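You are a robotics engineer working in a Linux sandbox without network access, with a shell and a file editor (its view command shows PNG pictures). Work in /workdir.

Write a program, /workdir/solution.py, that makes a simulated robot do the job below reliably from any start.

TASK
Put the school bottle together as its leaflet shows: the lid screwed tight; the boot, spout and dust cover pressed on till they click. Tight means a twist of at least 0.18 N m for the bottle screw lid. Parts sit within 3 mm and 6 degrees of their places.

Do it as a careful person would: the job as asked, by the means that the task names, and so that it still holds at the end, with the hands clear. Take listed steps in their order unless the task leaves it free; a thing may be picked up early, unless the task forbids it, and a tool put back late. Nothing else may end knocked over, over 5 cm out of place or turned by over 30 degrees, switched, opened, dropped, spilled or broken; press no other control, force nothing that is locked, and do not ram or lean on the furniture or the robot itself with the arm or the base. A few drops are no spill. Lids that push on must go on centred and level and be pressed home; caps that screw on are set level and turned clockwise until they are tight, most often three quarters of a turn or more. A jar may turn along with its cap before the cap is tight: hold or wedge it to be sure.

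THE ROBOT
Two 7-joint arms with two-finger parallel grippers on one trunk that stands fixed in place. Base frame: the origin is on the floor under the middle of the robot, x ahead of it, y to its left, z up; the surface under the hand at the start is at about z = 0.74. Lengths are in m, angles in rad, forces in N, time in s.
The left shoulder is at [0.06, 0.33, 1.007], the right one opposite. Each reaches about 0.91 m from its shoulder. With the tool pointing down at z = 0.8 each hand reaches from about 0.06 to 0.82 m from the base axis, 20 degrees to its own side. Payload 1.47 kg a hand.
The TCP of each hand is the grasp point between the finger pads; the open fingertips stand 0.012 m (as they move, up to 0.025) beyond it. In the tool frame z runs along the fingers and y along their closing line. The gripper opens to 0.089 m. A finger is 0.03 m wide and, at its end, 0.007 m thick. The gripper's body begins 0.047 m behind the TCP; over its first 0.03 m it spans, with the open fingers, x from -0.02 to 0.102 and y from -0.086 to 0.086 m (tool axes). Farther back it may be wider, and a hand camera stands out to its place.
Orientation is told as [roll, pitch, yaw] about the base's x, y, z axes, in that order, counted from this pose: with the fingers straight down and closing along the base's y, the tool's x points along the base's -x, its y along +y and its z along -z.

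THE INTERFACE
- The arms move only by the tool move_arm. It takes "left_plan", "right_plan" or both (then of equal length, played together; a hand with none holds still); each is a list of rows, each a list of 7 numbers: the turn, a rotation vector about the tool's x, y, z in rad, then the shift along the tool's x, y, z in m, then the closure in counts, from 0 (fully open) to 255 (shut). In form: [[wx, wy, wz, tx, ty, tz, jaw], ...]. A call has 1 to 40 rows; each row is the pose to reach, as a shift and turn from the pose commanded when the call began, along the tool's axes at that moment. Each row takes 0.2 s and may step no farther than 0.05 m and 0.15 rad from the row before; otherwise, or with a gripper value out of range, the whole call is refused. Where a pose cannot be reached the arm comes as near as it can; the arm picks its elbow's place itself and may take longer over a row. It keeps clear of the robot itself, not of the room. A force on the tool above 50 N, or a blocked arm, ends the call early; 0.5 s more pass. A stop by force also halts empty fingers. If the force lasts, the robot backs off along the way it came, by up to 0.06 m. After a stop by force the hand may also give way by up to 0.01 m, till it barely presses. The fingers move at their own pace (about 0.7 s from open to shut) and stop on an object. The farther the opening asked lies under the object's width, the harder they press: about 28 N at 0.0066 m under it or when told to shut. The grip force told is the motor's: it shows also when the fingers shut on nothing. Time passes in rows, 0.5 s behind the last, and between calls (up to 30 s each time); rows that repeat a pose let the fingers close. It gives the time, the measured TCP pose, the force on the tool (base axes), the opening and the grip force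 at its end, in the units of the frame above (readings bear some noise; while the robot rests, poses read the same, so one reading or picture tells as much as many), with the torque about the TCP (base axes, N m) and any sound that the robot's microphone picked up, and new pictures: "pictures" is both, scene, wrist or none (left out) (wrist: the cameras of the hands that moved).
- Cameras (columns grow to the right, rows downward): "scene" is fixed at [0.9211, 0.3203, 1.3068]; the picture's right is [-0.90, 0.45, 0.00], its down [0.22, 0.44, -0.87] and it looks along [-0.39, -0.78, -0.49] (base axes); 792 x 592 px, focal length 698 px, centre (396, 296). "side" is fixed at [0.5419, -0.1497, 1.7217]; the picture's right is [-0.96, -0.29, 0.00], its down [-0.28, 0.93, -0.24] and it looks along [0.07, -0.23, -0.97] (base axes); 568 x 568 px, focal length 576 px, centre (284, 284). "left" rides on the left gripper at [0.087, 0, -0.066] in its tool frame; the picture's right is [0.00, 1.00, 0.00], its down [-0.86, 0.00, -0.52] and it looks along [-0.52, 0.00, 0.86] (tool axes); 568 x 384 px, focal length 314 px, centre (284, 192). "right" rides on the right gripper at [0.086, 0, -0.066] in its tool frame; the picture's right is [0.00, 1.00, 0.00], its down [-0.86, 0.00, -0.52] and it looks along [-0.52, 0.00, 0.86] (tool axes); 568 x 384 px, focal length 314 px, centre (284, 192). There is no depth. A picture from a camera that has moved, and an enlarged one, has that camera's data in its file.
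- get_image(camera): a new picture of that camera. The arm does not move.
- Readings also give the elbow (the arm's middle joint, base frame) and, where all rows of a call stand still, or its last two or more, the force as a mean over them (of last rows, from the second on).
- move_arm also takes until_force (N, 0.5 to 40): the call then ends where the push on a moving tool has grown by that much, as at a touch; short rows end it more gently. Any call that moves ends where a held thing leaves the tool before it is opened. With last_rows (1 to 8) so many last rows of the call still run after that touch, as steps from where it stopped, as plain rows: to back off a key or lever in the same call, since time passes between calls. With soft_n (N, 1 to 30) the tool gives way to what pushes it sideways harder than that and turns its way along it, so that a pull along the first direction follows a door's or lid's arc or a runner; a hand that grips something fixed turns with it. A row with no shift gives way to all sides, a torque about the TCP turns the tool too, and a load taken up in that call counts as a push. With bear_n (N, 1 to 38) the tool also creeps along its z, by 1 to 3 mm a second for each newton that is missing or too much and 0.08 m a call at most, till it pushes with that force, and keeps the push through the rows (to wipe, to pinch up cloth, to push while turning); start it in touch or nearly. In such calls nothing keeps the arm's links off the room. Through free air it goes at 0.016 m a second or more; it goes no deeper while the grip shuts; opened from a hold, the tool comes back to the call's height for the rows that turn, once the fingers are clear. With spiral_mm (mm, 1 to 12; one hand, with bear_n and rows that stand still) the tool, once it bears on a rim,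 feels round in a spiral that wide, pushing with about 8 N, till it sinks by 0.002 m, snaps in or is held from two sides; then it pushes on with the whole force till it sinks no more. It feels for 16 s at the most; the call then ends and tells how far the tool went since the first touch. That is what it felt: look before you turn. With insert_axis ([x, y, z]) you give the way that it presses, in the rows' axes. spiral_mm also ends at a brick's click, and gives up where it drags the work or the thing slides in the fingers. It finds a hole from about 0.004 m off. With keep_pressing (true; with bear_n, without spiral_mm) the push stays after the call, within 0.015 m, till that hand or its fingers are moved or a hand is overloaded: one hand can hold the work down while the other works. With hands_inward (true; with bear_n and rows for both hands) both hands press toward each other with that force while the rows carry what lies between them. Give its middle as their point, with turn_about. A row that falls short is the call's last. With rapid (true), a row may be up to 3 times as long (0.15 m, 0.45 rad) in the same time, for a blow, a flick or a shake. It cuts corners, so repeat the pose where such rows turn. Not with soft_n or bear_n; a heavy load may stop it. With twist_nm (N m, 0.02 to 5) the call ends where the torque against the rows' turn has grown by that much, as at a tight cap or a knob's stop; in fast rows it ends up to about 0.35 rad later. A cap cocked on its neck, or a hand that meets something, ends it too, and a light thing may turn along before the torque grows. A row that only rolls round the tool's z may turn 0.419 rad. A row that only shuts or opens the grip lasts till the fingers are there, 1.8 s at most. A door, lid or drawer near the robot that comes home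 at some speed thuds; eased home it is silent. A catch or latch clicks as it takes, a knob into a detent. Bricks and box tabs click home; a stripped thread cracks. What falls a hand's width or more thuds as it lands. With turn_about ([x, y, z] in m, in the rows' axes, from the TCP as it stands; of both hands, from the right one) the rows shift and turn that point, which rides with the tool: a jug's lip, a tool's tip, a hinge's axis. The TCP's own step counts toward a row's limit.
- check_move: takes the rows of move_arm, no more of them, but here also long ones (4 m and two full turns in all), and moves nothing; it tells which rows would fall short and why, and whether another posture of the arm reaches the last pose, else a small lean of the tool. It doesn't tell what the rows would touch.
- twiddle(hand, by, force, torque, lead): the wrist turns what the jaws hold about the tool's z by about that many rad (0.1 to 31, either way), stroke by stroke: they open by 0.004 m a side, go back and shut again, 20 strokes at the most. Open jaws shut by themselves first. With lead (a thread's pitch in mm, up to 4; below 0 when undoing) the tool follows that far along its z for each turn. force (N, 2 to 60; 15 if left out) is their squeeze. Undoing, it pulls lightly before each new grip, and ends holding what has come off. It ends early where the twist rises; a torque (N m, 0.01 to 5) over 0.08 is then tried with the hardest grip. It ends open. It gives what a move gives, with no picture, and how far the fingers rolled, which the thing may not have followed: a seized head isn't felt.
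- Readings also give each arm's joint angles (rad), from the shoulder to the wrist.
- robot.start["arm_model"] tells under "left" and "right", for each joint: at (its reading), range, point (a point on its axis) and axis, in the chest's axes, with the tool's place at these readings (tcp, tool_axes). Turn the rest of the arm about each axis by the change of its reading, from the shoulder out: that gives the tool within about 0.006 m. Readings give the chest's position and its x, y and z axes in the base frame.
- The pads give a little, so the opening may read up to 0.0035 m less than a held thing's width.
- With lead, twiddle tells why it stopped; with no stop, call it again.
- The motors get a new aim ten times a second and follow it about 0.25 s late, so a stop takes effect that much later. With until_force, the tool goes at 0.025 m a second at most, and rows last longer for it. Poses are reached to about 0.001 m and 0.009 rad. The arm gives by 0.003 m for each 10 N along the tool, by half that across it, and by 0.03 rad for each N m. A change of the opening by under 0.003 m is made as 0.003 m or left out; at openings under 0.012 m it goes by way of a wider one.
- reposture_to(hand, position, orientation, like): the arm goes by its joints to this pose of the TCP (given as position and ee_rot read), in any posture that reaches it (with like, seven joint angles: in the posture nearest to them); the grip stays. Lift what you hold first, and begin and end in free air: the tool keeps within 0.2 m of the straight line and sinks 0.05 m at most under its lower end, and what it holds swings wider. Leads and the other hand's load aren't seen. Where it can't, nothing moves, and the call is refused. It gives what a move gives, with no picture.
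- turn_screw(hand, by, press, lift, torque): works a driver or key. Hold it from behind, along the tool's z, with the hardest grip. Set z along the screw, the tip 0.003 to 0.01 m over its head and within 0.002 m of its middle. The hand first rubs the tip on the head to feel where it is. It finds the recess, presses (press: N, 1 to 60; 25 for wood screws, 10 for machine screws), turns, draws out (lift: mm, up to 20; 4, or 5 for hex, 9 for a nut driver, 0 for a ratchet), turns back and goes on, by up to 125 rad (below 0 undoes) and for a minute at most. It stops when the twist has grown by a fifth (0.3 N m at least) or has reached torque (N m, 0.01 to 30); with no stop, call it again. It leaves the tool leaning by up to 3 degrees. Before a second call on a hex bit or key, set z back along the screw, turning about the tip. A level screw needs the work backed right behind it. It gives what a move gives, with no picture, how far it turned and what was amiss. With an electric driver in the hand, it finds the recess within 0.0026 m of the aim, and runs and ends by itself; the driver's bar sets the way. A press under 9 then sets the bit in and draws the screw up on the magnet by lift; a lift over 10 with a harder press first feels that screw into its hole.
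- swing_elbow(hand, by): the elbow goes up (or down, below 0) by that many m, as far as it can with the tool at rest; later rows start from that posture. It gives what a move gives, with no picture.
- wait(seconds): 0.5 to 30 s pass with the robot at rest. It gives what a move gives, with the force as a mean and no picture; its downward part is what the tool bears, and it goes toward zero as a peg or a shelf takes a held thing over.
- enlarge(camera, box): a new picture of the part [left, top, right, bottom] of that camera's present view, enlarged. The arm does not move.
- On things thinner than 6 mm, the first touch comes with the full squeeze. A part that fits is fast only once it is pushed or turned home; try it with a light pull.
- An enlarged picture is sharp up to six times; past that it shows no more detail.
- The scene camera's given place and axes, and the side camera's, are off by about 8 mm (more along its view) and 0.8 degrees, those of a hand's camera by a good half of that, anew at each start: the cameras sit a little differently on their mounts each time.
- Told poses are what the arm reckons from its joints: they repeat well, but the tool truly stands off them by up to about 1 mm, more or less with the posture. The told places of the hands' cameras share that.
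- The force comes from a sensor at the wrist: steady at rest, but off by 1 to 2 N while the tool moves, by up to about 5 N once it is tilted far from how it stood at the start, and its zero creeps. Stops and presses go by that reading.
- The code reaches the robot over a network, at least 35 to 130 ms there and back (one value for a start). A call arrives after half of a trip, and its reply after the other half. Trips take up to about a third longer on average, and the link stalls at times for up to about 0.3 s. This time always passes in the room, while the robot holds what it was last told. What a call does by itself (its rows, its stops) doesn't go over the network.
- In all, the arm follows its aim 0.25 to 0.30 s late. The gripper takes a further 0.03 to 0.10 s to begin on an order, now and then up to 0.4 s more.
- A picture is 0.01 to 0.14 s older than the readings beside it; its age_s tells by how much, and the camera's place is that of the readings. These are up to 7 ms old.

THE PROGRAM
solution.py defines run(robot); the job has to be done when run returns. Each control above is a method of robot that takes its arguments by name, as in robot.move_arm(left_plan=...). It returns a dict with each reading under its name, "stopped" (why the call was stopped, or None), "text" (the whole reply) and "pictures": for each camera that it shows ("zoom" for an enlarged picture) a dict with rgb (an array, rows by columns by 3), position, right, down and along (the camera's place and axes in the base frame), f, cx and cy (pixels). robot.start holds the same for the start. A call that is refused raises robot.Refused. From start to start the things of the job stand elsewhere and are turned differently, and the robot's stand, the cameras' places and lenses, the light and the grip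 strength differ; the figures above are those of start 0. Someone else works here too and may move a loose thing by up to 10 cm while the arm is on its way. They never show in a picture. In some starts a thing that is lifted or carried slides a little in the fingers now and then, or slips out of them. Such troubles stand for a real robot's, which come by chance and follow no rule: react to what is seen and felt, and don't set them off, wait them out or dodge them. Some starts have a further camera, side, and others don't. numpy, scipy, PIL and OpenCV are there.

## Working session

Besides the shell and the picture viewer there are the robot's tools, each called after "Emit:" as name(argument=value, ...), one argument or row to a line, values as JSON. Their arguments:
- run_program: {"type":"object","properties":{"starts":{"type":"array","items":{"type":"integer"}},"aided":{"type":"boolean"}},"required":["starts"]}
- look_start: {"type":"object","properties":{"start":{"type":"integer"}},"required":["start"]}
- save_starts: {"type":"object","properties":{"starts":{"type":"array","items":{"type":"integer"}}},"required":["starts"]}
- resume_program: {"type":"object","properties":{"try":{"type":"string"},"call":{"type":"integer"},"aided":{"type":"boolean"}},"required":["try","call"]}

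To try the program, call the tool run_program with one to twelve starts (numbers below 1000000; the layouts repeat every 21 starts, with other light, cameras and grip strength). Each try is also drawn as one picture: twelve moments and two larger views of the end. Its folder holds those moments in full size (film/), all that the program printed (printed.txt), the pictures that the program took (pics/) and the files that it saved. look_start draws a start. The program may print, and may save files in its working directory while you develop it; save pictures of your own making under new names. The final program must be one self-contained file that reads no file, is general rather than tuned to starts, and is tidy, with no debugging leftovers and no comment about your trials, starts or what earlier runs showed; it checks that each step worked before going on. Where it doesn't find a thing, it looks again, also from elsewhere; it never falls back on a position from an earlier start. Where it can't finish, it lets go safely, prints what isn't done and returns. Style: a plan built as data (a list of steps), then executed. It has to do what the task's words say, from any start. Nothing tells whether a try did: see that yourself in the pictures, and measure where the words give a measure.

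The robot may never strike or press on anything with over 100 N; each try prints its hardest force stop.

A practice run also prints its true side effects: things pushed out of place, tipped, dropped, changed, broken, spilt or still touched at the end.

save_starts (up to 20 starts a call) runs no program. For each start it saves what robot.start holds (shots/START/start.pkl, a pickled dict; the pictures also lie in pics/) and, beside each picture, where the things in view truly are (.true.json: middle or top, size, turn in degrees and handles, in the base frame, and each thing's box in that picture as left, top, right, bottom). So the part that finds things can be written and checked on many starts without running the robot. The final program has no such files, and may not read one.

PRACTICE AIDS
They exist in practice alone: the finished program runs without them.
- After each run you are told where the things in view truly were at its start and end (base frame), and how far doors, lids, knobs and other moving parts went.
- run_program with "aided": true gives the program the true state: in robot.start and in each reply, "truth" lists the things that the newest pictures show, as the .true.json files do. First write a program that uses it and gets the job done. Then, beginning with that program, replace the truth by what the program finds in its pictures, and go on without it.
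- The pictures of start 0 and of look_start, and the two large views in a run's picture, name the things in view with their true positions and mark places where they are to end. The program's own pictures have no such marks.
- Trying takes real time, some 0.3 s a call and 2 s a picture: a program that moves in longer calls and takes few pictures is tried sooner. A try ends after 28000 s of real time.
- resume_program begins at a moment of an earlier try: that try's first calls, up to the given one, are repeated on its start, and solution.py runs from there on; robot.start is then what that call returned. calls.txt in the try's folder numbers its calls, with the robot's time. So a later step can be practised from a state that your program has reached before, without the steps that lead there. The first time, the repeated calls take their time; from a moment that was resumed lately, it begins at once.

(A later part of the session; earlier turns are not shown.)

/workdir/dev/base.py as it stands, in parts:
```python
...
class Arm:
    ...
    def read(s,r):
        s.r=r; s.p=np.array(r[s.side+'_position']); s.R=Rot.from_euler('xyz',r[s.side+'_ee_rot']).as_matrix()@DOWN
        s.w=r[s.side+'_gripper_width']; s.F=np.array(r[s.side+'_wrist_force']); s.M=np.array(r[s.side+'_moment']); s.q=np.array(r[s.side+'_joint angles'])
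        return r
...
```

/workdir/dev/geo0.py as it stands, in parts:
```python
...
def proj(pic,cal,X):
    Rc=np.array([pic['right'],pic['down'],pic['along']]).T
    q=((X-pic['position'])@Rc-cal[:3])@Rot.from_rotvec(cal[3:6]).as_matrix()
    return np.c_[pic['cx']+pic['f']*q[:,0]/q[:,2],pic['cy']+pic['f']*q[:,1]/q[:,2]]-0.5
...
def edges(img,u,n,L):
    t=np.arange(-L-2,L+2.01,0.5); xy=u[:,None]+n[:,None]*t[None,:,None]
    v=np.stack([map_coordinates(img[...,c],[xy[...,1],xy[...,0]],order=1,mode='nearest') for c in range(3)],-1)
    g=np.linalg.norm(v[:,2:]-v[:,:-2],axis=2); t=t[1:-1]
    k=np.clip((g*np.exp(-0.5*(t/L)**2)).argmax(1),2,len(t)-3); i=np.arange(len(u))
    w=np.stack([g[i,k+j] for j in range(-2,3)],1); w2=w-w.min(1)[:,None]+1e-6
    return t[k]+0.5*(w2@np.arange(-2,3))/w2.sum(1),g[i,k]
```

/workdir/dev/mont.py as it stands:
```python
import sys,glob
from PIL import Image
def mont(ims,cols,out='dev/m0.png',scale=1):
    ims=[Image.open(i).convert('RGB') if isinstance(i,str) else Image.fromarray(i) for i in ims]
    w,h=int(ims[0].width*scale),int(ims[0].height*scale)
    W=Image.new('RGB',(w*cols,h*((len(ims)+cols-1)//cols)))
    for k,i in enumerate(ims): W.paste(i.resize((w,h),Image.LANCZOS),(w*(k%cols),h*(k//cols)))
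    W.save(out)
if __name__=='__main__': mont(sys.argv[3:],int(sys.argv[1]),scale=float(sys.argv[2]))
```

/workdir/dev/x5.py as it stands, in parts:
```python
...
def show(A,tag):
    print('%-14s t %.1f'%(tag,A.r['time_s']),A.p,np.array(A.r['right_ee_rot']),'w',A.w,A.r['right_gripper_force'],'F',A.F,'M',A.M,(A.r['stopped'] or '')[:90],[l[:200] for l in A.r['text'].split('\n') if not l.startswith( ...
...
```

View /workdir/dev/m0.png

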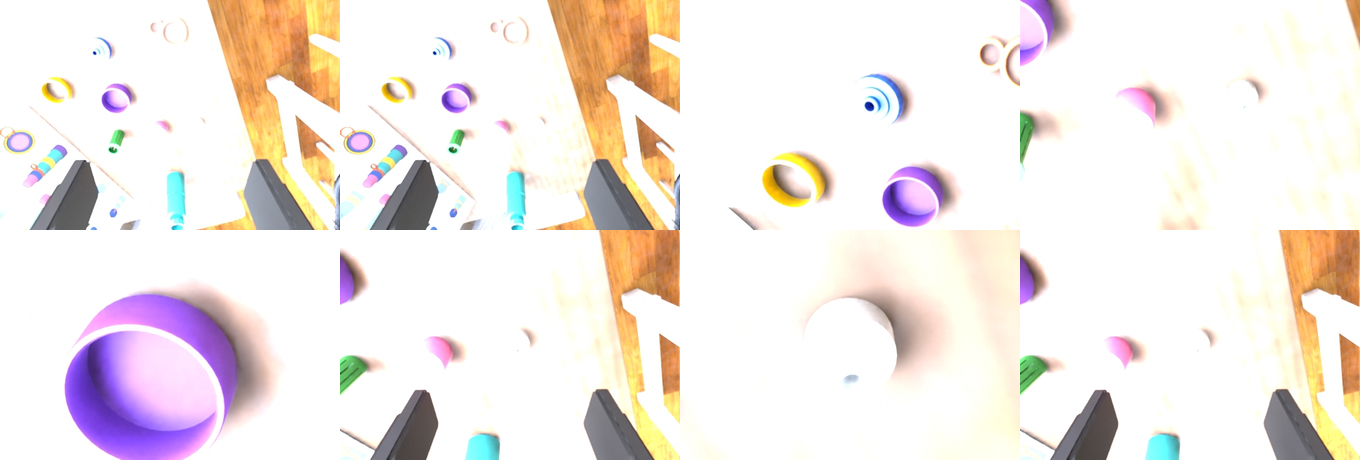

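```bash
mkdir -p /workdir/src; cd /workdir; cat > src/10_geo.py <<'E'
from dataclasses import dataclass
import itertools

import cv2
import numpy as np
from scipy.ndimage import map_coordinates
from scipy.spatial.transform import Rotation

MM = 0.001
UP = np.array([0.0, 0.0, 1.0])


# ---------------------------------------------------------------- geometry

def unit(v):
    return v / np.maximum(np.linalg.norm(v, axis=-1, keepdims=True), 1e-12)


def turn(vector):
    return Rotation.from_rotvec(vector).as_matrix()


def turn_vector(matrix):
    return Rotation.from_matrix(matrix).as_rotvec()


def turn_between(a, b):
    """The shortest rotation that takes direction a to direction b."""
    axis = np.cross(a, b)
    return turn(unit(axis) * np.arctan2(np.linalg.norm(axis), a @ b))


def heading(angle):
    return np.array([np.cos(angle), np.sin(angle), 0.0])


def bearing(v):
    return np.arctan2(v[1], v[0])


def flat(v):
    return v * np.array([1.0, 1.0, 0.0])


def wrap(angle):
    return (angle + np.pi) % (2 * np.pi) - np.pi


class Pose:
    def __init__(self, p=(0, 0, 0), R=np.eye(3)):
        self.p, self.R = np.array(p, float), np.array(R, float)

    def __mul__(self, other):
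        return Pose(self.p + self.R @ other.p, self.R @ other.R)

    def __add__(self, shift):
        return Pose(self.p + shift, self.R)

    def inverse(self):
        return Pose(-self.R.T @ self.p, self.R.T)

    def apply(self, points):
        return np.asarray(points) @ self.R.T + self.p

    def local(self, points):
        return (np.asarray(points) - self.p) @ self.R

    def turned(self, rotation, centre):
        return Pose(centre + rotation @ (self.p - centre), rotation @ self.R)

    @property
    def axis(self):
        return self.R[:, 2]

    @property
    def lean(self):
        return np.arccos(np.clip(self.R[2, 2], -1, 1))


class Lathe:
    """A solid of revolution, from its (radius, height) outline in mm."""

    def __init__(self, outline, creases=(), offset=0.0):
        self.outline = np.array(outline, float) * MM
        self.creases = creases
        self.centre = np.array([offset * MM, 0.0, 0.0])

    def hit(self, eye, rays):
        """The multiple of each ray at which it first meets the solid."""
        o = eye - self.centre
        a, step = self.outline[:-1], np.diff(self.outline, axis=0)
        nr, nz = step[:, 1], -step[:, 0]
        dx, dy, dz = rays[:, :1], rays[:, 1:2], rays[:, 2:]
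        e = nr * a[:, 0] + nz * (a[:, 1] - o[2])
        qa = nr ** 2 * (dx ** 2 + dy ** 2) - (nz * dz) ** 2
        qb = nr ** 2 * (o[0] * dx + o[1] * dy) + e * nz * dz
        qc = nr ** 2 * (o[0] ** 2 + o[1] ** 2) - e ** 2
        level = np.abs(nr) < 1e-9
        first = np.full(len(rays), np.inf)
        with np.errstate(all="ignore"):
            root = np.sqrt(qb * qb - qa * qc)
            for sign in (-1, 1):
                t = np.where(level, (a[:, 1] - o[2]) / dz, (-qb + sign * root) / qa)
                s = np.where(level, (a[:, 0] - np.hypot(o[0] + t * dx, o[1] + t * dy)) / nz,
                             (o[2] + t * dz - a[:, 1]) / nr)
                first = np.minimum(first, np.where((s >= 0) & (s <= 1) & (t > 0), t, np.inf).min(1))
        return first

    def lines(self, eye, spacing):
        """Points, tangents and crease flags of the lines that can show as edges."""
        o = eye - self.centre
        found = []
        for k, ((r, z), (dr, dz)) in enumerate(zip(self.outline, np.diff(self.outline, axis=0))):
            if r > 0:
                angles = np.linspace(0, 2 * np.pi, max(12, int(2 * np.pi * r / spacing)), endpoint=False)
                c, s, one = np.cos(angles), np.sin(angles), np.ones_like(angles)
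                found.append(np.c_[r * c, r * s, z * one, -s, c, 0 * one, one * (k in self.creases)])
            if abs(dz) > 1e-9:
                graze = (dz * r - dr * (z - o[2])) / (dz * max(np.hypot(o[0], o[1]), 1e-9))
                count = int(np.hypot(dr, dz) / spacing)
                for sign in (-1, 1) if abs(graze) < 1 and count else ():
                    out = heading(bearing(o) + sign * np.arccos(graze))
                    along = dr * out + dz * UP
                    points = r * out + z * UP + (np.arange(count)[:, None] + 0.5) / count * along
                    found.append(np.c_[points, np.tile(along, (count, 1)), np.zeros(count)])
        found = np.vstack(found)
        return found[:, :3] + self.centre, found[:, 3:6], found[:, 6] > 0

    def surface(self, spacing):
        points = []
        for a, b in zip(self.outline, self.outline[1:]):
            for r, z in np.linspace(a, b, 1 + int(np.linalg.norm(b - a) / spacing), endpoint=False):
                angles = np.linspace(0, 2 * np.pi, max(1, int(2 * np.pi * r / spacing)), endpoint=False)
                points.append(np.c_[r * np.cos(angles), r * np.sin(angles), np.full(len(angles), z)])
        return np.vstack(points) + self.centre


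class Box:
    def __init__(self, x, y, z):
        self.low, self.high = np.sort(np.array([x, y, z], float), axis=1).T

    def hit(self, eye, rays):
        with np.errstate(all="ignore"):
            a, b = (self.low - eye) / rays, (self.high - eye) / rays
        enter, leave = np.minimum(a, b).max(1), np.maximum(a, b).min(1)
        return np.where((enter < leave) & (enter > 0), enter, np.inf)

    def distance(self, points):
        gap = np.maximum(self.low - points, points - self.high)
        return np.linalg.norm(np.maximum(gap, 0), axis=-1) + np.minimum(gap.max(-1), 0)

    def surface(self, spacing):
        ticks = [np.linspace(a, b, 2 + int((b - a) / spacing)) for a, b in zip(self.low, self.high)]
        points = np.array(list(itertools.product(*ticks)))
        return points[self.distance(points) > -1e-9]


def first_hit(bodies, eye, rays):
    """The multiple of each ray at which it first meets one of the (solids, pose) bodies."""
    first = np.full(len(rays), np.inf)
    for solids, pose in bodies:
        for solid in solids:
            first = np.minimum(first, solid.hit(pose.local(eye), rays @ pose.R))
    return first


E
cat > src/20_parts.py <<'E'
# ---------------------------------------------------------------- the parts

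@dataclass(eq=False)
class Part:
    name: str
    solids: list
    hue: float = None
    width: float = 0.0
    tip: float = 0.0
    seat: float = 0.0

    def __post_init__(self):
        self.cloud = np.vstack([solid.surface(4 * MM) for solid in self.solids])
        self.height = self.cloud[:, 2].max()
        self.middle = self.height / 2 * UP
        self.radius = self.solids[0].outline[:, 0].max()
        self.size = np.linalg.norm(self.cloud - self.middle, axis=1).max()


def ring(inner, outer, height, bevel, **more):
    return Lathe([(inner + bevel, 0), (outer - bevel, 0), (outer, bevel), (outer, height - bevel),
                  (outer - bevel, height), (inner + bevel, height), (inner, height - bevel),
                  (inner, bevel), (inner + bevel, 0)], **more)


BOOT = Part("boot", [Lathe([(0, 0), (29.4, 0), (31, 1.9), (30.9, 29.5), (30.4, 29.9), (28.4, 29.9), (27.3, 29.3),
                            (27.3, 4), (0, 4)], creases=(5,))], hue=268)
BOTTLE = Part("bottle", [Lathe([(0, 0), (25, 0), (27, 3.2), (27, 70.3), (25, 70.3), (24.9, 120.5), (20.8, 125.9),
                                (16.6, 125.9), (16.6, 135.2), (18.7, 136), (18.7, 146), (18, 147), (16.1, 147),
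                                (16.1, 120), (0, 120)], creases=(12,))], hue=182)
BAND = Part("grip band", [ring(25.4, 29.3, 21.8, 0.8)], hue=52)
LOOP = Part("carry loop", [ring(19.4, 24.5, 7.6, 0.6), ring(10, 14.5, 7.6, 0.6, offset=34)], hue=25)
BASKET = Part("fruit basket", [Lathe([(0, 0), (12.7, 0), (14.46, 2.1), (14.46, 59.4), (18.4, 59.4), (18.4, 62.5),
                                      (11.4, 62.5), (11.4, 2), (0, 2)], creases=(6,))], hue=125)
LID = Part("lid", [Lathe([(0, 0), (23.5, 0), (23.9, 0.5), (23.9, 15.8), (23, 16.6), (14.8, 16.6), (14.8, 21),
                          (14, 21.9), (7.9, 21.9), (7.9, 28.4), (7, 29.3), (4.9, 29.3), (4.9, 15), (0, 15)],
                         creases=(11,))], hue=220)
SPOUT = Part("spout", [Lathe([(0, 0), (12, 0), (12, 10.6), (7.5, 14.2), (7.5, 21.6), (6.6, 23), (2.9, 23),
                              (2.9, 10), (0, 10)], creases=(6,))])
COVER = Part("dust cover", [Lathe([(0, 0), (18.7, 0), (18.56, 27.4), (17.2, 31.2), (0, 33)])], hue=328)
PARTS = [BOOT, BOTTLE, BAND, LOOP, BASKET, LID, SPOUT, COVER]


E
cat > src/30_view.py <<'E'
# ---------------------------------------------------------------- pictures

class View:
    """A picture with its camera. Views of one camera share the correction of its mount."""

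    def __init__(self, picture, camera, mounts, screens=()):
        self.rgb = np.asarray(picture["rgb"])
        self.smooth = cv2.GaussianBlur(self.rgb.astype(np.float32), (0, 0), 0.8)
        self.told = Pose(picture["position"], np.array([picture[k] for k in ("right", "down", "along")]).T)
        self.f, self.centre = picture["f"], np.array([picture["cx"], picture["cy"]]) - 0.5
        self.size = np.array(self.rgb.shape[1::-1])
        self.camera, self.mounts, self.screens = camera, mounts, list(screens)

    @property
    def pose(self):
        mount = self.mounts[self.camera]
        return self.told * Pose(mount[:3], turn(mount[3:]))

    def project(self, points):
        q = self.pose.local(points)
        return self.centre + self.f * q[..., :2] / np.maximum(q[..., 2:], 1e-4)

    def rays(self, pixels):
        xy = (np.atleast_2d(pixels) - self.centre) / self.f
        return np.c_[xy, np.ones(len(xy))] @ self.pose.R.T

    def on_level(self, pixels, z):
        eye, rays = self.pose.p, self.rays(pixels)
        return eye + rays * ((z - eye[2]) / np.minimum(rays[:, 2:], -1e-3))

    def scale(self, point):
        """Pixels per metre at a point."""
        return self.f / max(self.pose.local(point)[2], 0.01)

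    def contains(self, pixels, margin=0):
        return np.all((pixels >= margin) & (pixels <= self.size - 1 - margin), axis=-1)

    def sees(self, points, screens=()):
        eye = self.pose.p
        return self.contains(self.project(points), 2) & (first_hit([*self.screens, *screens], eye, points - eye) > 0.99)


def contour(view, part, pose, screens):
    """The visible edge points of a part, and how a shift of each moves it across its edge (px per m)."""
    camera, body = view.pose, [(part.solids, pose)]
    lines = [solid.lines(pose.local(camera.p), max(0.7 * MM, 1.5 / view.scale(pose.p))) for solid in part.solids]
    points, tangents, creases = (np.concatenate(column) for column in zip(*lines))
    points = pose.apply(points)
    rays = points - camera.p
    across = unit(np.cross(rays, tangents @ pose.R.T))
    one, other = (first_hit(body, camera.p, rays + sign * 2e-5 * across) for sign in (1, -1))
    keep = (np.isinf(one) != np.isinf(other)) | creases & (np.minimum(one, other) > 0.995)
    points, rays, across = points[keep], rays[keep], (across * np.where(np.isinf(one), 1, -1)[:, None])[keep]
    in_picture = (across @ camera.R)[:, :2]
    length = np.linalg.norm(in_picture, axis=1, keepdims=True)
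    gradient = across / length * view.f / (rays @ camera.axis)[:, None]
    keep = view.sees(points, screens) & view.sees(points + 0.5 * MM * across, screens)
    return points[keep], (in_picture / length)[keep], gradient[keep]


def measure_edges(view, part, pose, reach, screens=()):
    """For each contour point, the offset in px of the picture's edge, and a weight."""
    points, normals, gradient = contour(view, part, pose, screens)
    reach = max(1.5, reach * view.scale(pose.p))
    ticks = np.arange(-np.ceil(reach) - 2, np.ceil(reach) + 2.1, 0.5)
    xy = view.project(points)[:, None] + normals[:, None] * ticks[:, None]
    values = np.stack([map_coordinates(view.smooth[..., c], [xy[..., 1], xy[..., 0]], order=1, mode="nearest")
                       for c in range(3)], -1)
    change, ticks = np.linalg.norm(values[:, 2:] - values[:, :-2], axis=2), ticks[1:-1]
    best = np.clip((change * np.exp(-0.5 * (ticks / reach) ** 2)).argmax(1), 2, len(ticks) - 3)
    near = np.take_along_axis(change, best[:, None] + np.arange(-2, 3), 1)
    peak = near - near.min(1, keepdims=True) + 1e-6
    offset = ticks[best] + 0.5 * (peak @ np.arange(-2, 3)) / peak.sum(1)
    return points, gradient, offset, np.clip((near[:, 2] - 4) / 8, 0, 1)


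def robust_solve(rows, values, weights, noise, prior, spread):
    """Least squares that discounts outliers, pulled toward `prior` with the given spreads."""
    x = np.zeros(len(prior))
    for _ in range(6):
        w = weights / (1 + ((values - rows @ x) / noise) ** 2) ** 2
        x = np.linalg.solve(rows.T @ (rows * w[:, None]) + np.diag(spread ** -2.0),
                            rows.T @ (w * values) + prior * spread ** -2.0)
    return x


def fit(views, part, pose, spread, axes=np.eye(3), reach=2 * MM, screens=()):
    """Fit a part's edges. `spread` bounds three shifts and three turns along `axes`.

    Returns the pose and the share of the visible contour that an edge supports.
    """
    total, spread, support = np.zeros(6), np.array(spread, float), 0.0
    for span in np.geomspace(reach, 0.3 * MM, 6).repeat(2):
        centre, rows, values, weights, noise, close = pose.apply(part.middle), [], [], [], [], []
        for view in views:
            points, gradient, offset, weight = measure_edges(view, part, pose, span, screens)
            rows.append(np.c_[gradient @ axes, np.cross(points - centre, gradient) @ axes])
            values.append(offset)
            weights.append(0.2 * weight)
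            noise.append(np.full(len(offset), max(1.0, span * view.scale(centre))))
            close.append(weight * (np.abs(offset) < max(0.8, 0.3 * MM * view.scale(centre))))
        if sum(map(len, values)) < 12:
            return pose, 0.0
        step = robust_solve(*map(np.concatenate, (rows, values, weights, noise)), -total, spread)
        total += step
        pose = pose.turned(turn(axes @ step[3:]), centre) + axes @ step[:3]
        support = np.concatenate(close).mean()
    return pose, support


def calibrate(views, poses, mounts):
    """Refine the mounts of the cameras together with the places of the parts that they all show."""
    cameras, parts = sorted({view.camera for view in views}), list(poses)
    first = 6 * len(cameras)
    spread = np.array(([4 * MM] * 3 + [0.008] * 3) * len(cameras) + [0.01, 0.01, 0.3] * len(parts))
    for span in np.geomspace(4 * MM, 0.6 * MM, 7):
        rows, values, weights, noise = [], [], [], []
        for view, (k, part) in itertools.product(views, enumerate(parts)):
            pose, camera, c = poses[part], view.pose, 6 * cameras.index(view.camera)
            screens = [(other.solids, poses[other]) for other in parts if other is not part]
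            points, gradient, offset, weight = measure_edges(view, part, pose, span, screens)
            block = np.zeros((len(points), len(spread)))
            block[:, c:c + 6] = -np.c_[gradient @ camera.R, np.cross(points - camera.p, gradient) @ camera.R]
            block[:, first + 3 * k:first + 3 * k + 3] = np.c_[gradient[:, :2], np.cross(points - pose.p, gradient)[:, 2]]
            rows.append(block)
            values.append(offset)
            weights.append(0.2 * weight)
            noise.append(np.full(len(offset), max(1.0, span * view.scale(pose.p))))
        prior = np.concatenate([-mounts[camera] for camera in cameras] + [np.zeros(3 * len(parts))])
        step = robust_solve(*map(np.concatenate, (rows, values, weights, noise)), prior, spread)
        for camera, change in zip(cameras, step[:first].reshape(-1, 6)):
            mounts[camera] = mounts[camera] + change
        for part, (dx, dy, spin) in zip(parts, step[first:].reshape(-1, 3)):
            poses[part] = poses[part].turned(turn(spin * UP), poses[part].p) + [dx, dy, 0]


E
cat > dev/lib.py <<'E'
import glob,pickle,sys,time,json
sys.path.insert(0,'/workdir/dev')
from mont import mont
for _f in sorted(glob.glob('/workdir/src/*.py')): exec(compile(open(_f).read(),_f,'exec'))
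np.set_printoptions(precision=2,suppress=True,linewidth=200)
TN={'bottle boot':BOOT,'school bottle':BOTTLE,'grip band':BAND,'carry loop':LOOP,'fruit basket insert':BASKET,'bottle screw lid':LID,'drinking spout':SPOUT,'dust cover':COVER}
def tposes(truth):
    P={}
    for t in truth:
        if t['name'] in TN:
            a=np.radians(t['yaw']); p=np.r_[t['centre'][:2],.74]
            if t['name']=='carry loop': p-=0.012*heading(a)
            P[TN[t['name']]]=Pose(p,turn(a*UP))
    return P
def draw(view,items,up=1,screens=()):
    im=cv2.resize(view.rgb,None,fx=up,fy=up,interpolation=cv2.INTER_CUBIC)
    for part,pose in items:
        for p in (view.project(contour(view,part,pose,list(screens)+[(o.solids,q) for o,q in items if o is not part])[0])+.5)*up-.5:
            cv2.circle(im,(int(round(p[0]*16)),int(round(p[1]*16))),8,(255,0,0),-1,cv2.LINE_AA,4)
    return im
def fingers0(p,R,w=.0888):
    e=0.012+np.sqrt(0.055**2-(0.035465-(0.0889-w)/2)**2)-0.042039
    return [([Box((-.017,.017),(s*w/2,s*(w/2+.018)),(-.06,e+.001)) for s in(-1,1)],Pose(p,R))]
E
cat > dev/t1.py <<'E'
from lib import *
ims=[];PX={p:[] for p in PARTS}
for f in sorted(glob.glob('runs/012*/survey.pkl')):
    D=pickle.load(open(f,'rb')); M={'right':np.zeros(6)}
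    V=[View(v['pic'],'right',M,fingers0(v['p'],v['R'])) for v in D['views']]
    T=tposes(D['truth']); P=dict(T); t=time.time()
    calibrate(V,P,M); calibrate(V,P,M)
    print(f[5:16],'%.1fs'%(time.time()-t),M['right']*1e3,np.concatenate([(P[k].p-T[k].p)[:2] for k in PARTS])*1e3)
    ims.append(draw(V[0],list(P.items()),2))
    pickle.dump((M,{k.name:(v.p,v.R) for k,v in P.items()}),open(f.replace('survey','cal'),'wb'))
mont(ims[1:3],2,scale=.8)
E
python dev/t1.py
```

```text
012_start0/ 2.2s [-2.21 -2.85 -8.17 -3.04  2.76  7.76] [ 2.25 -2.16  5.21  1.3   3.2  -0.68 -3.24  3.59  3.55 -2.16  0.02 -2.45  3.51  3.35  1.95  0.02]
012_start1/ 2.2s [-1.77 -0.79 -7.27 -6.19  4.61 -4.29] [-0.28 -0.9  -0.15 -1.41 -0.85 -2.65 -1.05 -2.15 -0.22 -1.36 -0.63 -2.04 -0.1  -1.64  0.12 -1.95]
012_start2/ 2.3s [ 2.51  6.51 -8.93 -1.58 -4.1   5.02] [-0.75 -1.75 -1.01 -1.7  -1.1  -1.9  -1.32 -2.44 -0.35 -1.53 -1.23 -1.86 -1.41 -2.01 -0.71 -2.07]
012_start3/ 2.3s [-1.63  2.09 -3.63  2.92 -5.5  -1.33] [ 0.89  0.01  0.58  0.31  0.01 -0.79 -0.59 -0.54 -0.11  0.15  0.45 -0.19  0.45  0.65 -0.74 -0.81]
012_start5/ 2.3s [-3.63 -2.03  2.54 -4.01  3.47  2.28] [ 0.34  1.7   0.38  1.6   0.49  0.27 -0.57  0.75  0.17  1.5   0.07  0.84  0.21  1.28  0.14  0.7 ]
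012_start6/ 2.2s [-0.73 -6.68  2.05 -0.1  -2.39 -5.68] [-0.48  0.16  0.23 -0.37  0.47 -0.99 -0.61 -1.12 -0.09 -0.35 -0.02 -0.13 -0.07 -0.28  0.28 -0.85]
```

View /workdir/dev/m0.png

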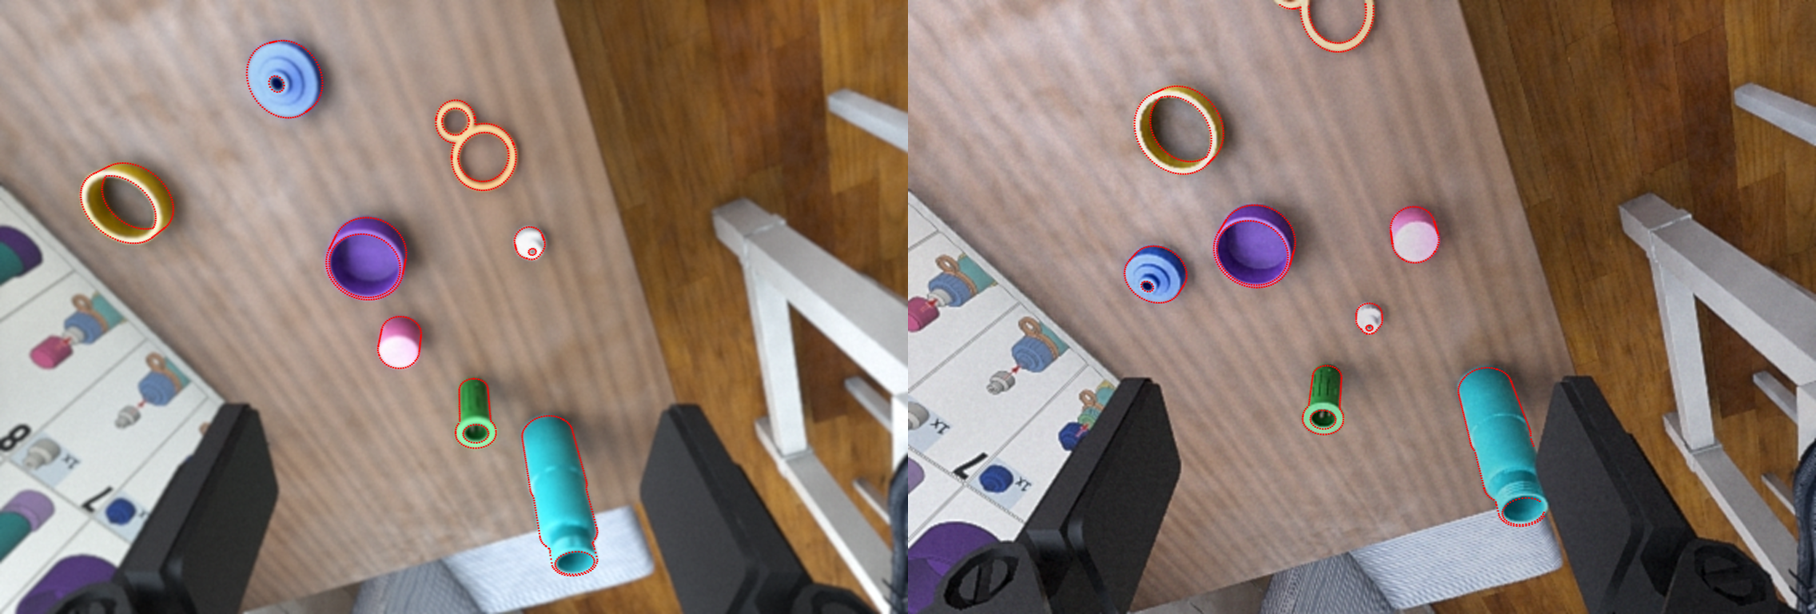

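```bash
cd /workdir; cat > dev/t2.py <<'E'
from lib import *
import matplotlib; matplotlib.use('Agg'); import matplotlib.pyplot as plt
fig,ax=plt.subplots(3,4,figsize=(16,11)); ax=ax.ravel(); PX={p.name:[] for p in PARTS}; PX['table']=[];PX['rest']=[]
for f in sorted(glob.glob('runs/012*/survey.pkl'))[1:]:
    D=pickle.load(open(f,'rb')); M,P=pickle.load(open(f.replace('survey','cal'),'rb'))
    for v in D['views']:
        V=View(v['pic'],'right',M,fingers0(v['p'],v['R'])); uv=np.mgrid[:568,:384].T.reshape(-1,2).astype(float); rays=V.rays(uv)
        lab=np.zeros(len(uv),int)-1; dep=first_hit(V.screens,V.pose.p,rays); lab[np.isfinite(dep)]=-2
        for k,part in enumerate(PARTS):
            pose=Pose(*P[part.name]); c=V.project(pose.apply(part.cloud)); near=np.all((uv>c.min(0)-2)&(uv<c.max(0)+2),1)
            d=np.full(len(uv),np.inf); d[near]=first_hit([(part.solids,pose)],V.pose.p,rays[near]); lab[d<dep]=k; dep=np.minimum(dep,d)
        X=V.on_level(uv,.74); tab=(lab==-1)&(X[:,0]-X[:,1]>.71)&(X[:,0]-X[:,1]<1.12)&(X[:,0]+X[:,1]<.62)&(X[:,0]+X[:,1]>-.1)
        I=V.smooth.reshape(-1,3); ref=np.median(I[tab],0); print(ref,end=' ')
        L=np.log((I+8)/(ref+8))
        for k,part in enumerate(PARTS):
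            m=cv2.erode((lab==k).reshape(384,568).astype(np.uint8),np.ones((2,2))).ravel()>0; PX[part.name].append(np.c_[L[m],I[m]])
        PX['table'].append(np.c_[L,I][tab][::20]); PX['rest'].append(np.c_[L,I][(lab==-1)&~tab][::40])
    print()
PX={k:np.vstack(v) for k,v in PX.items()}
for a,(k,L) in zip(ax,PX.items()):
    L=L[np.random.permutation(len(L))[:5000]]
    a.scatter(L[:,0]-L[:,1],L[:,2]-L[:,1],c=L[:,3:]/255,s=3); a.set_title(k); a.set_xlim(-2,1.3); a.set_ylim(-1.8,1.8); a.grid(); a.set_facecolor('#446')
    print(k,np.percentile(L[:,0]-L[:,1],[5,50,95]),np.percentile(L[:,2]-L[:,1],[5,50,95]),np.percentile(L[:,1],[5,50,95]))
for a,k in zip(ax[10:],('carry loop','spout')):
    T=PX['table'][::10]; a.scatter(T[:,0]-T[:,2],T[:,1],c='k',s=2); L=PX[k]; a.scatter(L[:,0]-L[:,2],L[:,1],c='r',s=1); a.set_title(k+' R-B vs G'); a.grid()
plt.tight_layout(); plt.savefig('dev/m1.png',dpi=80)
E
python dev/t2.py
```

```text
Traceback (most recent call last):
  File "/workdir/dev/t2.py", line 2, in <module>
    import matplotlib; matplotlib.use('Agg'); import matplotlib.pyplot as plt
    ^^^^^^^^^^^^^^^^^
ModuleNotFoundError: No module named 'matplotlib'
```

```bash
cd /workdir; python - <<'E'
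s=open('dev/t2.py').read()
s=s.replace("import matplotlib; matplotlib.use('Agg'); import matplotlib.pyplot as plt\n","").replace("fig,ax=plt.subplots(3,4,figsize=(16,11)); ax=ax.ravel(); ","")
s=s[:s.index("for a,(k,L) in zip")]+'''
def plot(x,y,c,t,lim=(-1.6,1.4,-1.5,1.5)):
    im=np.full((360,360,3),(50,50,70),np.uint8)
    P=lambda x,y:(int((x-lim[0])/(lim[1]-lim[0])*360),int((lim[3]-y)/(lim[3]-lim[2])*360))
    for g in np.arange(-2,2.1,.5): cv2.line(im,P(g,-3),P(g,3),(90,90,110) if g else (200,200,200)); cv2.line(im,P(-3,g),P(3,g),(90,90,110) if g else (200,200,200))
    for a,b,k in zip(x,y,c): cv2.circle(im,P(a,b),0,tuple(int(v) for v in k),-1)
    cv2.putText(im,t,(5,15),0,.5,(255,255,255)); return im
ims=[]
for k,L in PX.items():
    L=L[np.random.permutation(len(L))[:6000]]; ims.append(plot(L[:,0]-L[:,1],L[:,2]-L[:,1],L[:,3:],k))
    print(k,np.percentile(L[:,0]-L[:,1],[5,50,95]),np.percentile(L[:,2]-L[:,1],[5,50,95]),np.percentile(L[:,1],[5,50,95]))
for k in ('carry loop','spout'):
    L=np.vstack([PX['table'][::10]*[1,1,1,0,0,0],PX[k]]); ims.append(plot(L[:,0]-L[:,2],L[:,1],L[:,3:],k+' R-B vs G',(-1,1,-1,1)))
mont(ims,4,'dev/m1.png')
'''
open('dev/t2.py','w').write(s)
E
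python dev/t2.py
cat > dev/t3.py <<'E'
from lib import *
for f in sorted(glob.glob('runs/012*/survey.pkl'))[1:]:
    D=pickle.load(open(f,'rb')); M,P=pickle.load(open(f.replace('survey','cal'),'rb')); P={k:Pose(*P[k.name]) for k in PARTS}; T=tposes(D['truth'])
    V=[View(v['pic'],'right',M,fingers0(v['p'],v['R'])) for v in D['views']]
    rows=[];vals=[];ws=[]
    for iv,view in enumerate(V):
        for k,part in enumerate(PARTS):
            pose,c=P[part],view.pose
            pts,g,off,w=measure_edges(view,part,pose,1.5*MM,[(o.solids,P[o]) for o in PARTS if o is not part])
            B=np.zeros((len(pts),6+16+4+12)); B[:,:6]=-np.c_[g@c.R,np.cross(pts-c.p,g)@c.R]; B[:,6+2*k:8+2*k]=g[:,:2]
            n=unit((g@c.R)[:,:2]); u=view.project(pts)-view.centre; r2=(u**2).sum(1)/view.f**2
            B[:,22]=(n*u).sum(1); B[:,23]=(n*u).sum(1)*r2; B[:,24]=1; B[:,25]=g[:,2]
            B[:,26+3*iv:29+3*iv]=-np.cross(pts-c.p,g)
            rows.append(B);vals.append(off);ws.append(w)
    rows,vals,ws=map(np.concatenate,(rows,vals,ws))
    for name,sp in (('none',[1e-9]*16),('f,k,dil',[.1,.1,1,1e-9]+[1e-9]*12),('dil,z',[1e-9,1e-9,1,.01]+[1e-9]*12),('viewrot',[1e-9,1e-9,1,1e-9]+[.005]*12)):
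        x=robust_solve(rows,vals,ws,1.,np.zeros(38),np.array([.01]*3+[.02]*3+[.01]*16+sp))
        e=np.array([(P[k].p-T[k].p)[:2] for k in PARTS])+x[6:22].reshape(8,2)
        print(f[9:15],name,'res %.3f'%np.median(abs(vals-rows@x)),(M['right']+x[:6])*1e3,x[22:26]*1e3,e.mean(0)*1e3,e.std(0)*1e3,x[26:]*1e3 if name=='viewrot' else '')
E
python dev/t3.py
```

```text
[166.91 145.01 130.78] [148.36 123.64 105.56] [157.75 134.88 118.56] [180.81 161.82 151.49] 
[154.77 132.03 122.93] [163.84 134.38 117.3 ] [153.27 128.99 116.87] [164.49 144.37 138.28] 
[156.14 133.62 119.85] [157.4  128.58 109.46] [153.8  130.02 114.34] [175.46 154.99 144.88] 
[200.05 168.31 152.54] [187.38 151.05 129.51] [188.64 157.27 139.57] [204.13 176.43 165.67] 
[157.7  135.51 125.69] [148.5  121.81 106.23] [138.11 117.   105.97] [150.25 132.11 126.19] 
boot [0.09 0.2  0.45] [0.58 0.92 1.25] [-1.61 -0.56 -0.13]
bottle [-1.77 -1.17 -0.6 ] [0.06 0.15 0.22] [-0.86  0.23  0.55]
grip band [-0.17 -0.04  0.14] [-1.87 -0.53 -0.  ] [-0.63  0.19  0.59]
carry loop [-0.13  0.03  0.23] [-0.34 -0.18 -0.08] [-0.14  0.29  0.44]
fruit basket [-1.27 -0.82 -0.27] [-0.65 -0.37 -0.  ] [-0.87  0.1   0.54]
lid [-0.78 -0.46 -0.28] [0.19 0.49 0.81] [-0.83  0.13  0.33]
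spout [-0.21 -0.15 -0.11] [0.06 0.1  0.16] [0.05 0.45 0.62]
dust cover [-0.14  0.03  0.52] [0.07 0.28 0.52] [-0.61  0.34  0.51]
table [-0.06 -0.    0.06] [-0.07  0.    0.07] [-0.35  0.    0.18]
rest [-0.22 -0.02  0.29] [-0.57  0.03  0.22] [-0.89 -0.08  0.41]
start1 none res 0.298 [-1.94 -0.9  -7.43 -6.47  5.   -4.65] [-0.  0.  0. -0.] [-0.37 -1.76] [0.37 0.56] 
start1 f,k,dil res 0.302 [-2.03 -0.65 -8.81 -6.01  5.17 -4.29] [ 0.3   4.44 72.24 -0.  ] [-0.35 -1.81] [0.55 0.66] 
start1 dil,z res 0.300 [-1.86 -5.44 -0.46 -6.37  4.79 -4.46] [-0.    0.   76.34 -8.86] [-0.34 -1.82] [0.47 0.66] 
start1 viewrot res 0.298 [-0.43 -1.2  -9.38 -7.5   1.19  3.73] [ -0.     0.   111.98  -0.  ] [-0.69 -1.33] [1.68 0.88] [ 1.14 -0.08  0.79  0.52  1.3   0.36  3.05  0.25 -0.78  1.34 -1.01 -0.92]
start2 none res 0.288 [ 2.68  6.66 -9.21 -1.28 -4.53  5.51] [-0.  0. -0. -0.] [-1.   -1.94] [0.38 0.23] 
start2 f,k,dil res 0.291 [ 2.52  6.7  -8.08 -1.15 -4.15  5.08] [ -3.85   2.61 -18.28  -0.  ] [-0.99 -1.96] [0.37 0.27] 
start2 dil,z res 0.290 [ 2.68  6.   -8.13 -1.41 -4.53  5.37] [ -0.     0.   -19.59  -1.14] [-1.   -1.92] [0.37 0.23] 
start2 viewrot res 0.245 [  3.76   6.03 -11.34  -3.19  -7.64  12.85] [-0.    0.   94.74 -0.  ] [-0.69 -0.87] [1.26 0.67] [ 3.54 -1.98  0.34  0.91 -0.19  0.53  4.02 -0.97 -0.68  2.85 -2.13 -0.74]
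start3 none res 0.258 [-1.57  2.18 -3.71  3.12 -5.65 -1.3 ] [-0.  0. -0. -0.] [ 0.12 -0.16] [0.56 0.5 ] 
start3 f,k,dil res 0.257 [-1.63  2.27 -4.01  3.33 -5.54 -1.24] [-0.67  3.29 -3.46 -0.  ] [ 0.13 -0.19] [0.61 0.53] 
start3 dil,z res 0.258 [-1.57  1.3  -2.24  3.09 -5.61 -1.39] [-0.    0.   -6.84 -1.69] [ 0.12 -0.16] [0.55 0.5 ] 
start3 viewrot res 0.239 [-1.17  1.59 -5.8   1.84 -6.94  2.7 ] [-0.    0.   45.53 -0.  ] [ 1.11 -0.58] [1.33 0.63] [ 0.09 -2.42  0.37 -1.06 -1.83  0.08  0.55 -1.37 -0.51 -0.74 -3.03 -0.21]
start5 none res 0.279 [-3.77 -2.12  2.61 -4.22  3.83  2.25] [-0.  0.  0.  0.] [0.16 1.09] [0.29 0.48] 
start5 f,k,dil res 0.273 [-3.69 -1.84  1.52 -3.66  3.62  2.52] [  0.04   3.1  115.36   0.  ] [0.18 1.03] [0.44 0.57] 
start5 dil,z res 0.269 [-3.62  4.04 -8.01 -3.89  3.57  2.42] [ -0.     0.   116.5   11.52] [0.17 1.02] [0.43 0.58] 
start5 viewrot res 0.258 [-2.25 -2.13 -0.29 -4.59  0.25  7.32] [ -0.     0.   198.87  -0.  ] [-0.67  0.77] [1.36 0.92] [-0.58  1.42  0.96 -1.31  2.63 -0.37  1.52  2.26 -0.59 -0.06  1.3  -0.36]
start6 none res 0.297 [-0.78 -6.83  2.11 -0.45 -2.29 -5.98] [0. 0. 0. 0.] [-0.04 -0.48] [0.35 0.43] 
start6 f,k,dil res 0.302 [-0.79 -6.67 -0.49 -0.19 -2.3  -5.35] [ 2.76  9.9  65.36  0.  ] [-0.  -0.5] [0.43 0.45] 
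start6 dil,z res 0.286 [ -0.97   3.53 -15.71  -0.53  -2.05  -6.47] [ 0.    0.   66.82 20.09] [-0.02 -0.54] [0.4  0.48] 
start6 viewrot res 0.273 [ 0.55 -7.21 -0.52 -1.45 -5.34 -1.82] [ -0.     0.   134.13  -0.  ] [-0.19 -1.05] [0.94 0.69] [-0.61  0.14  0.23 -2.46  0.64  0.13  0.41  1.19 -0.08 -1.57  0.27 -0.56]
```

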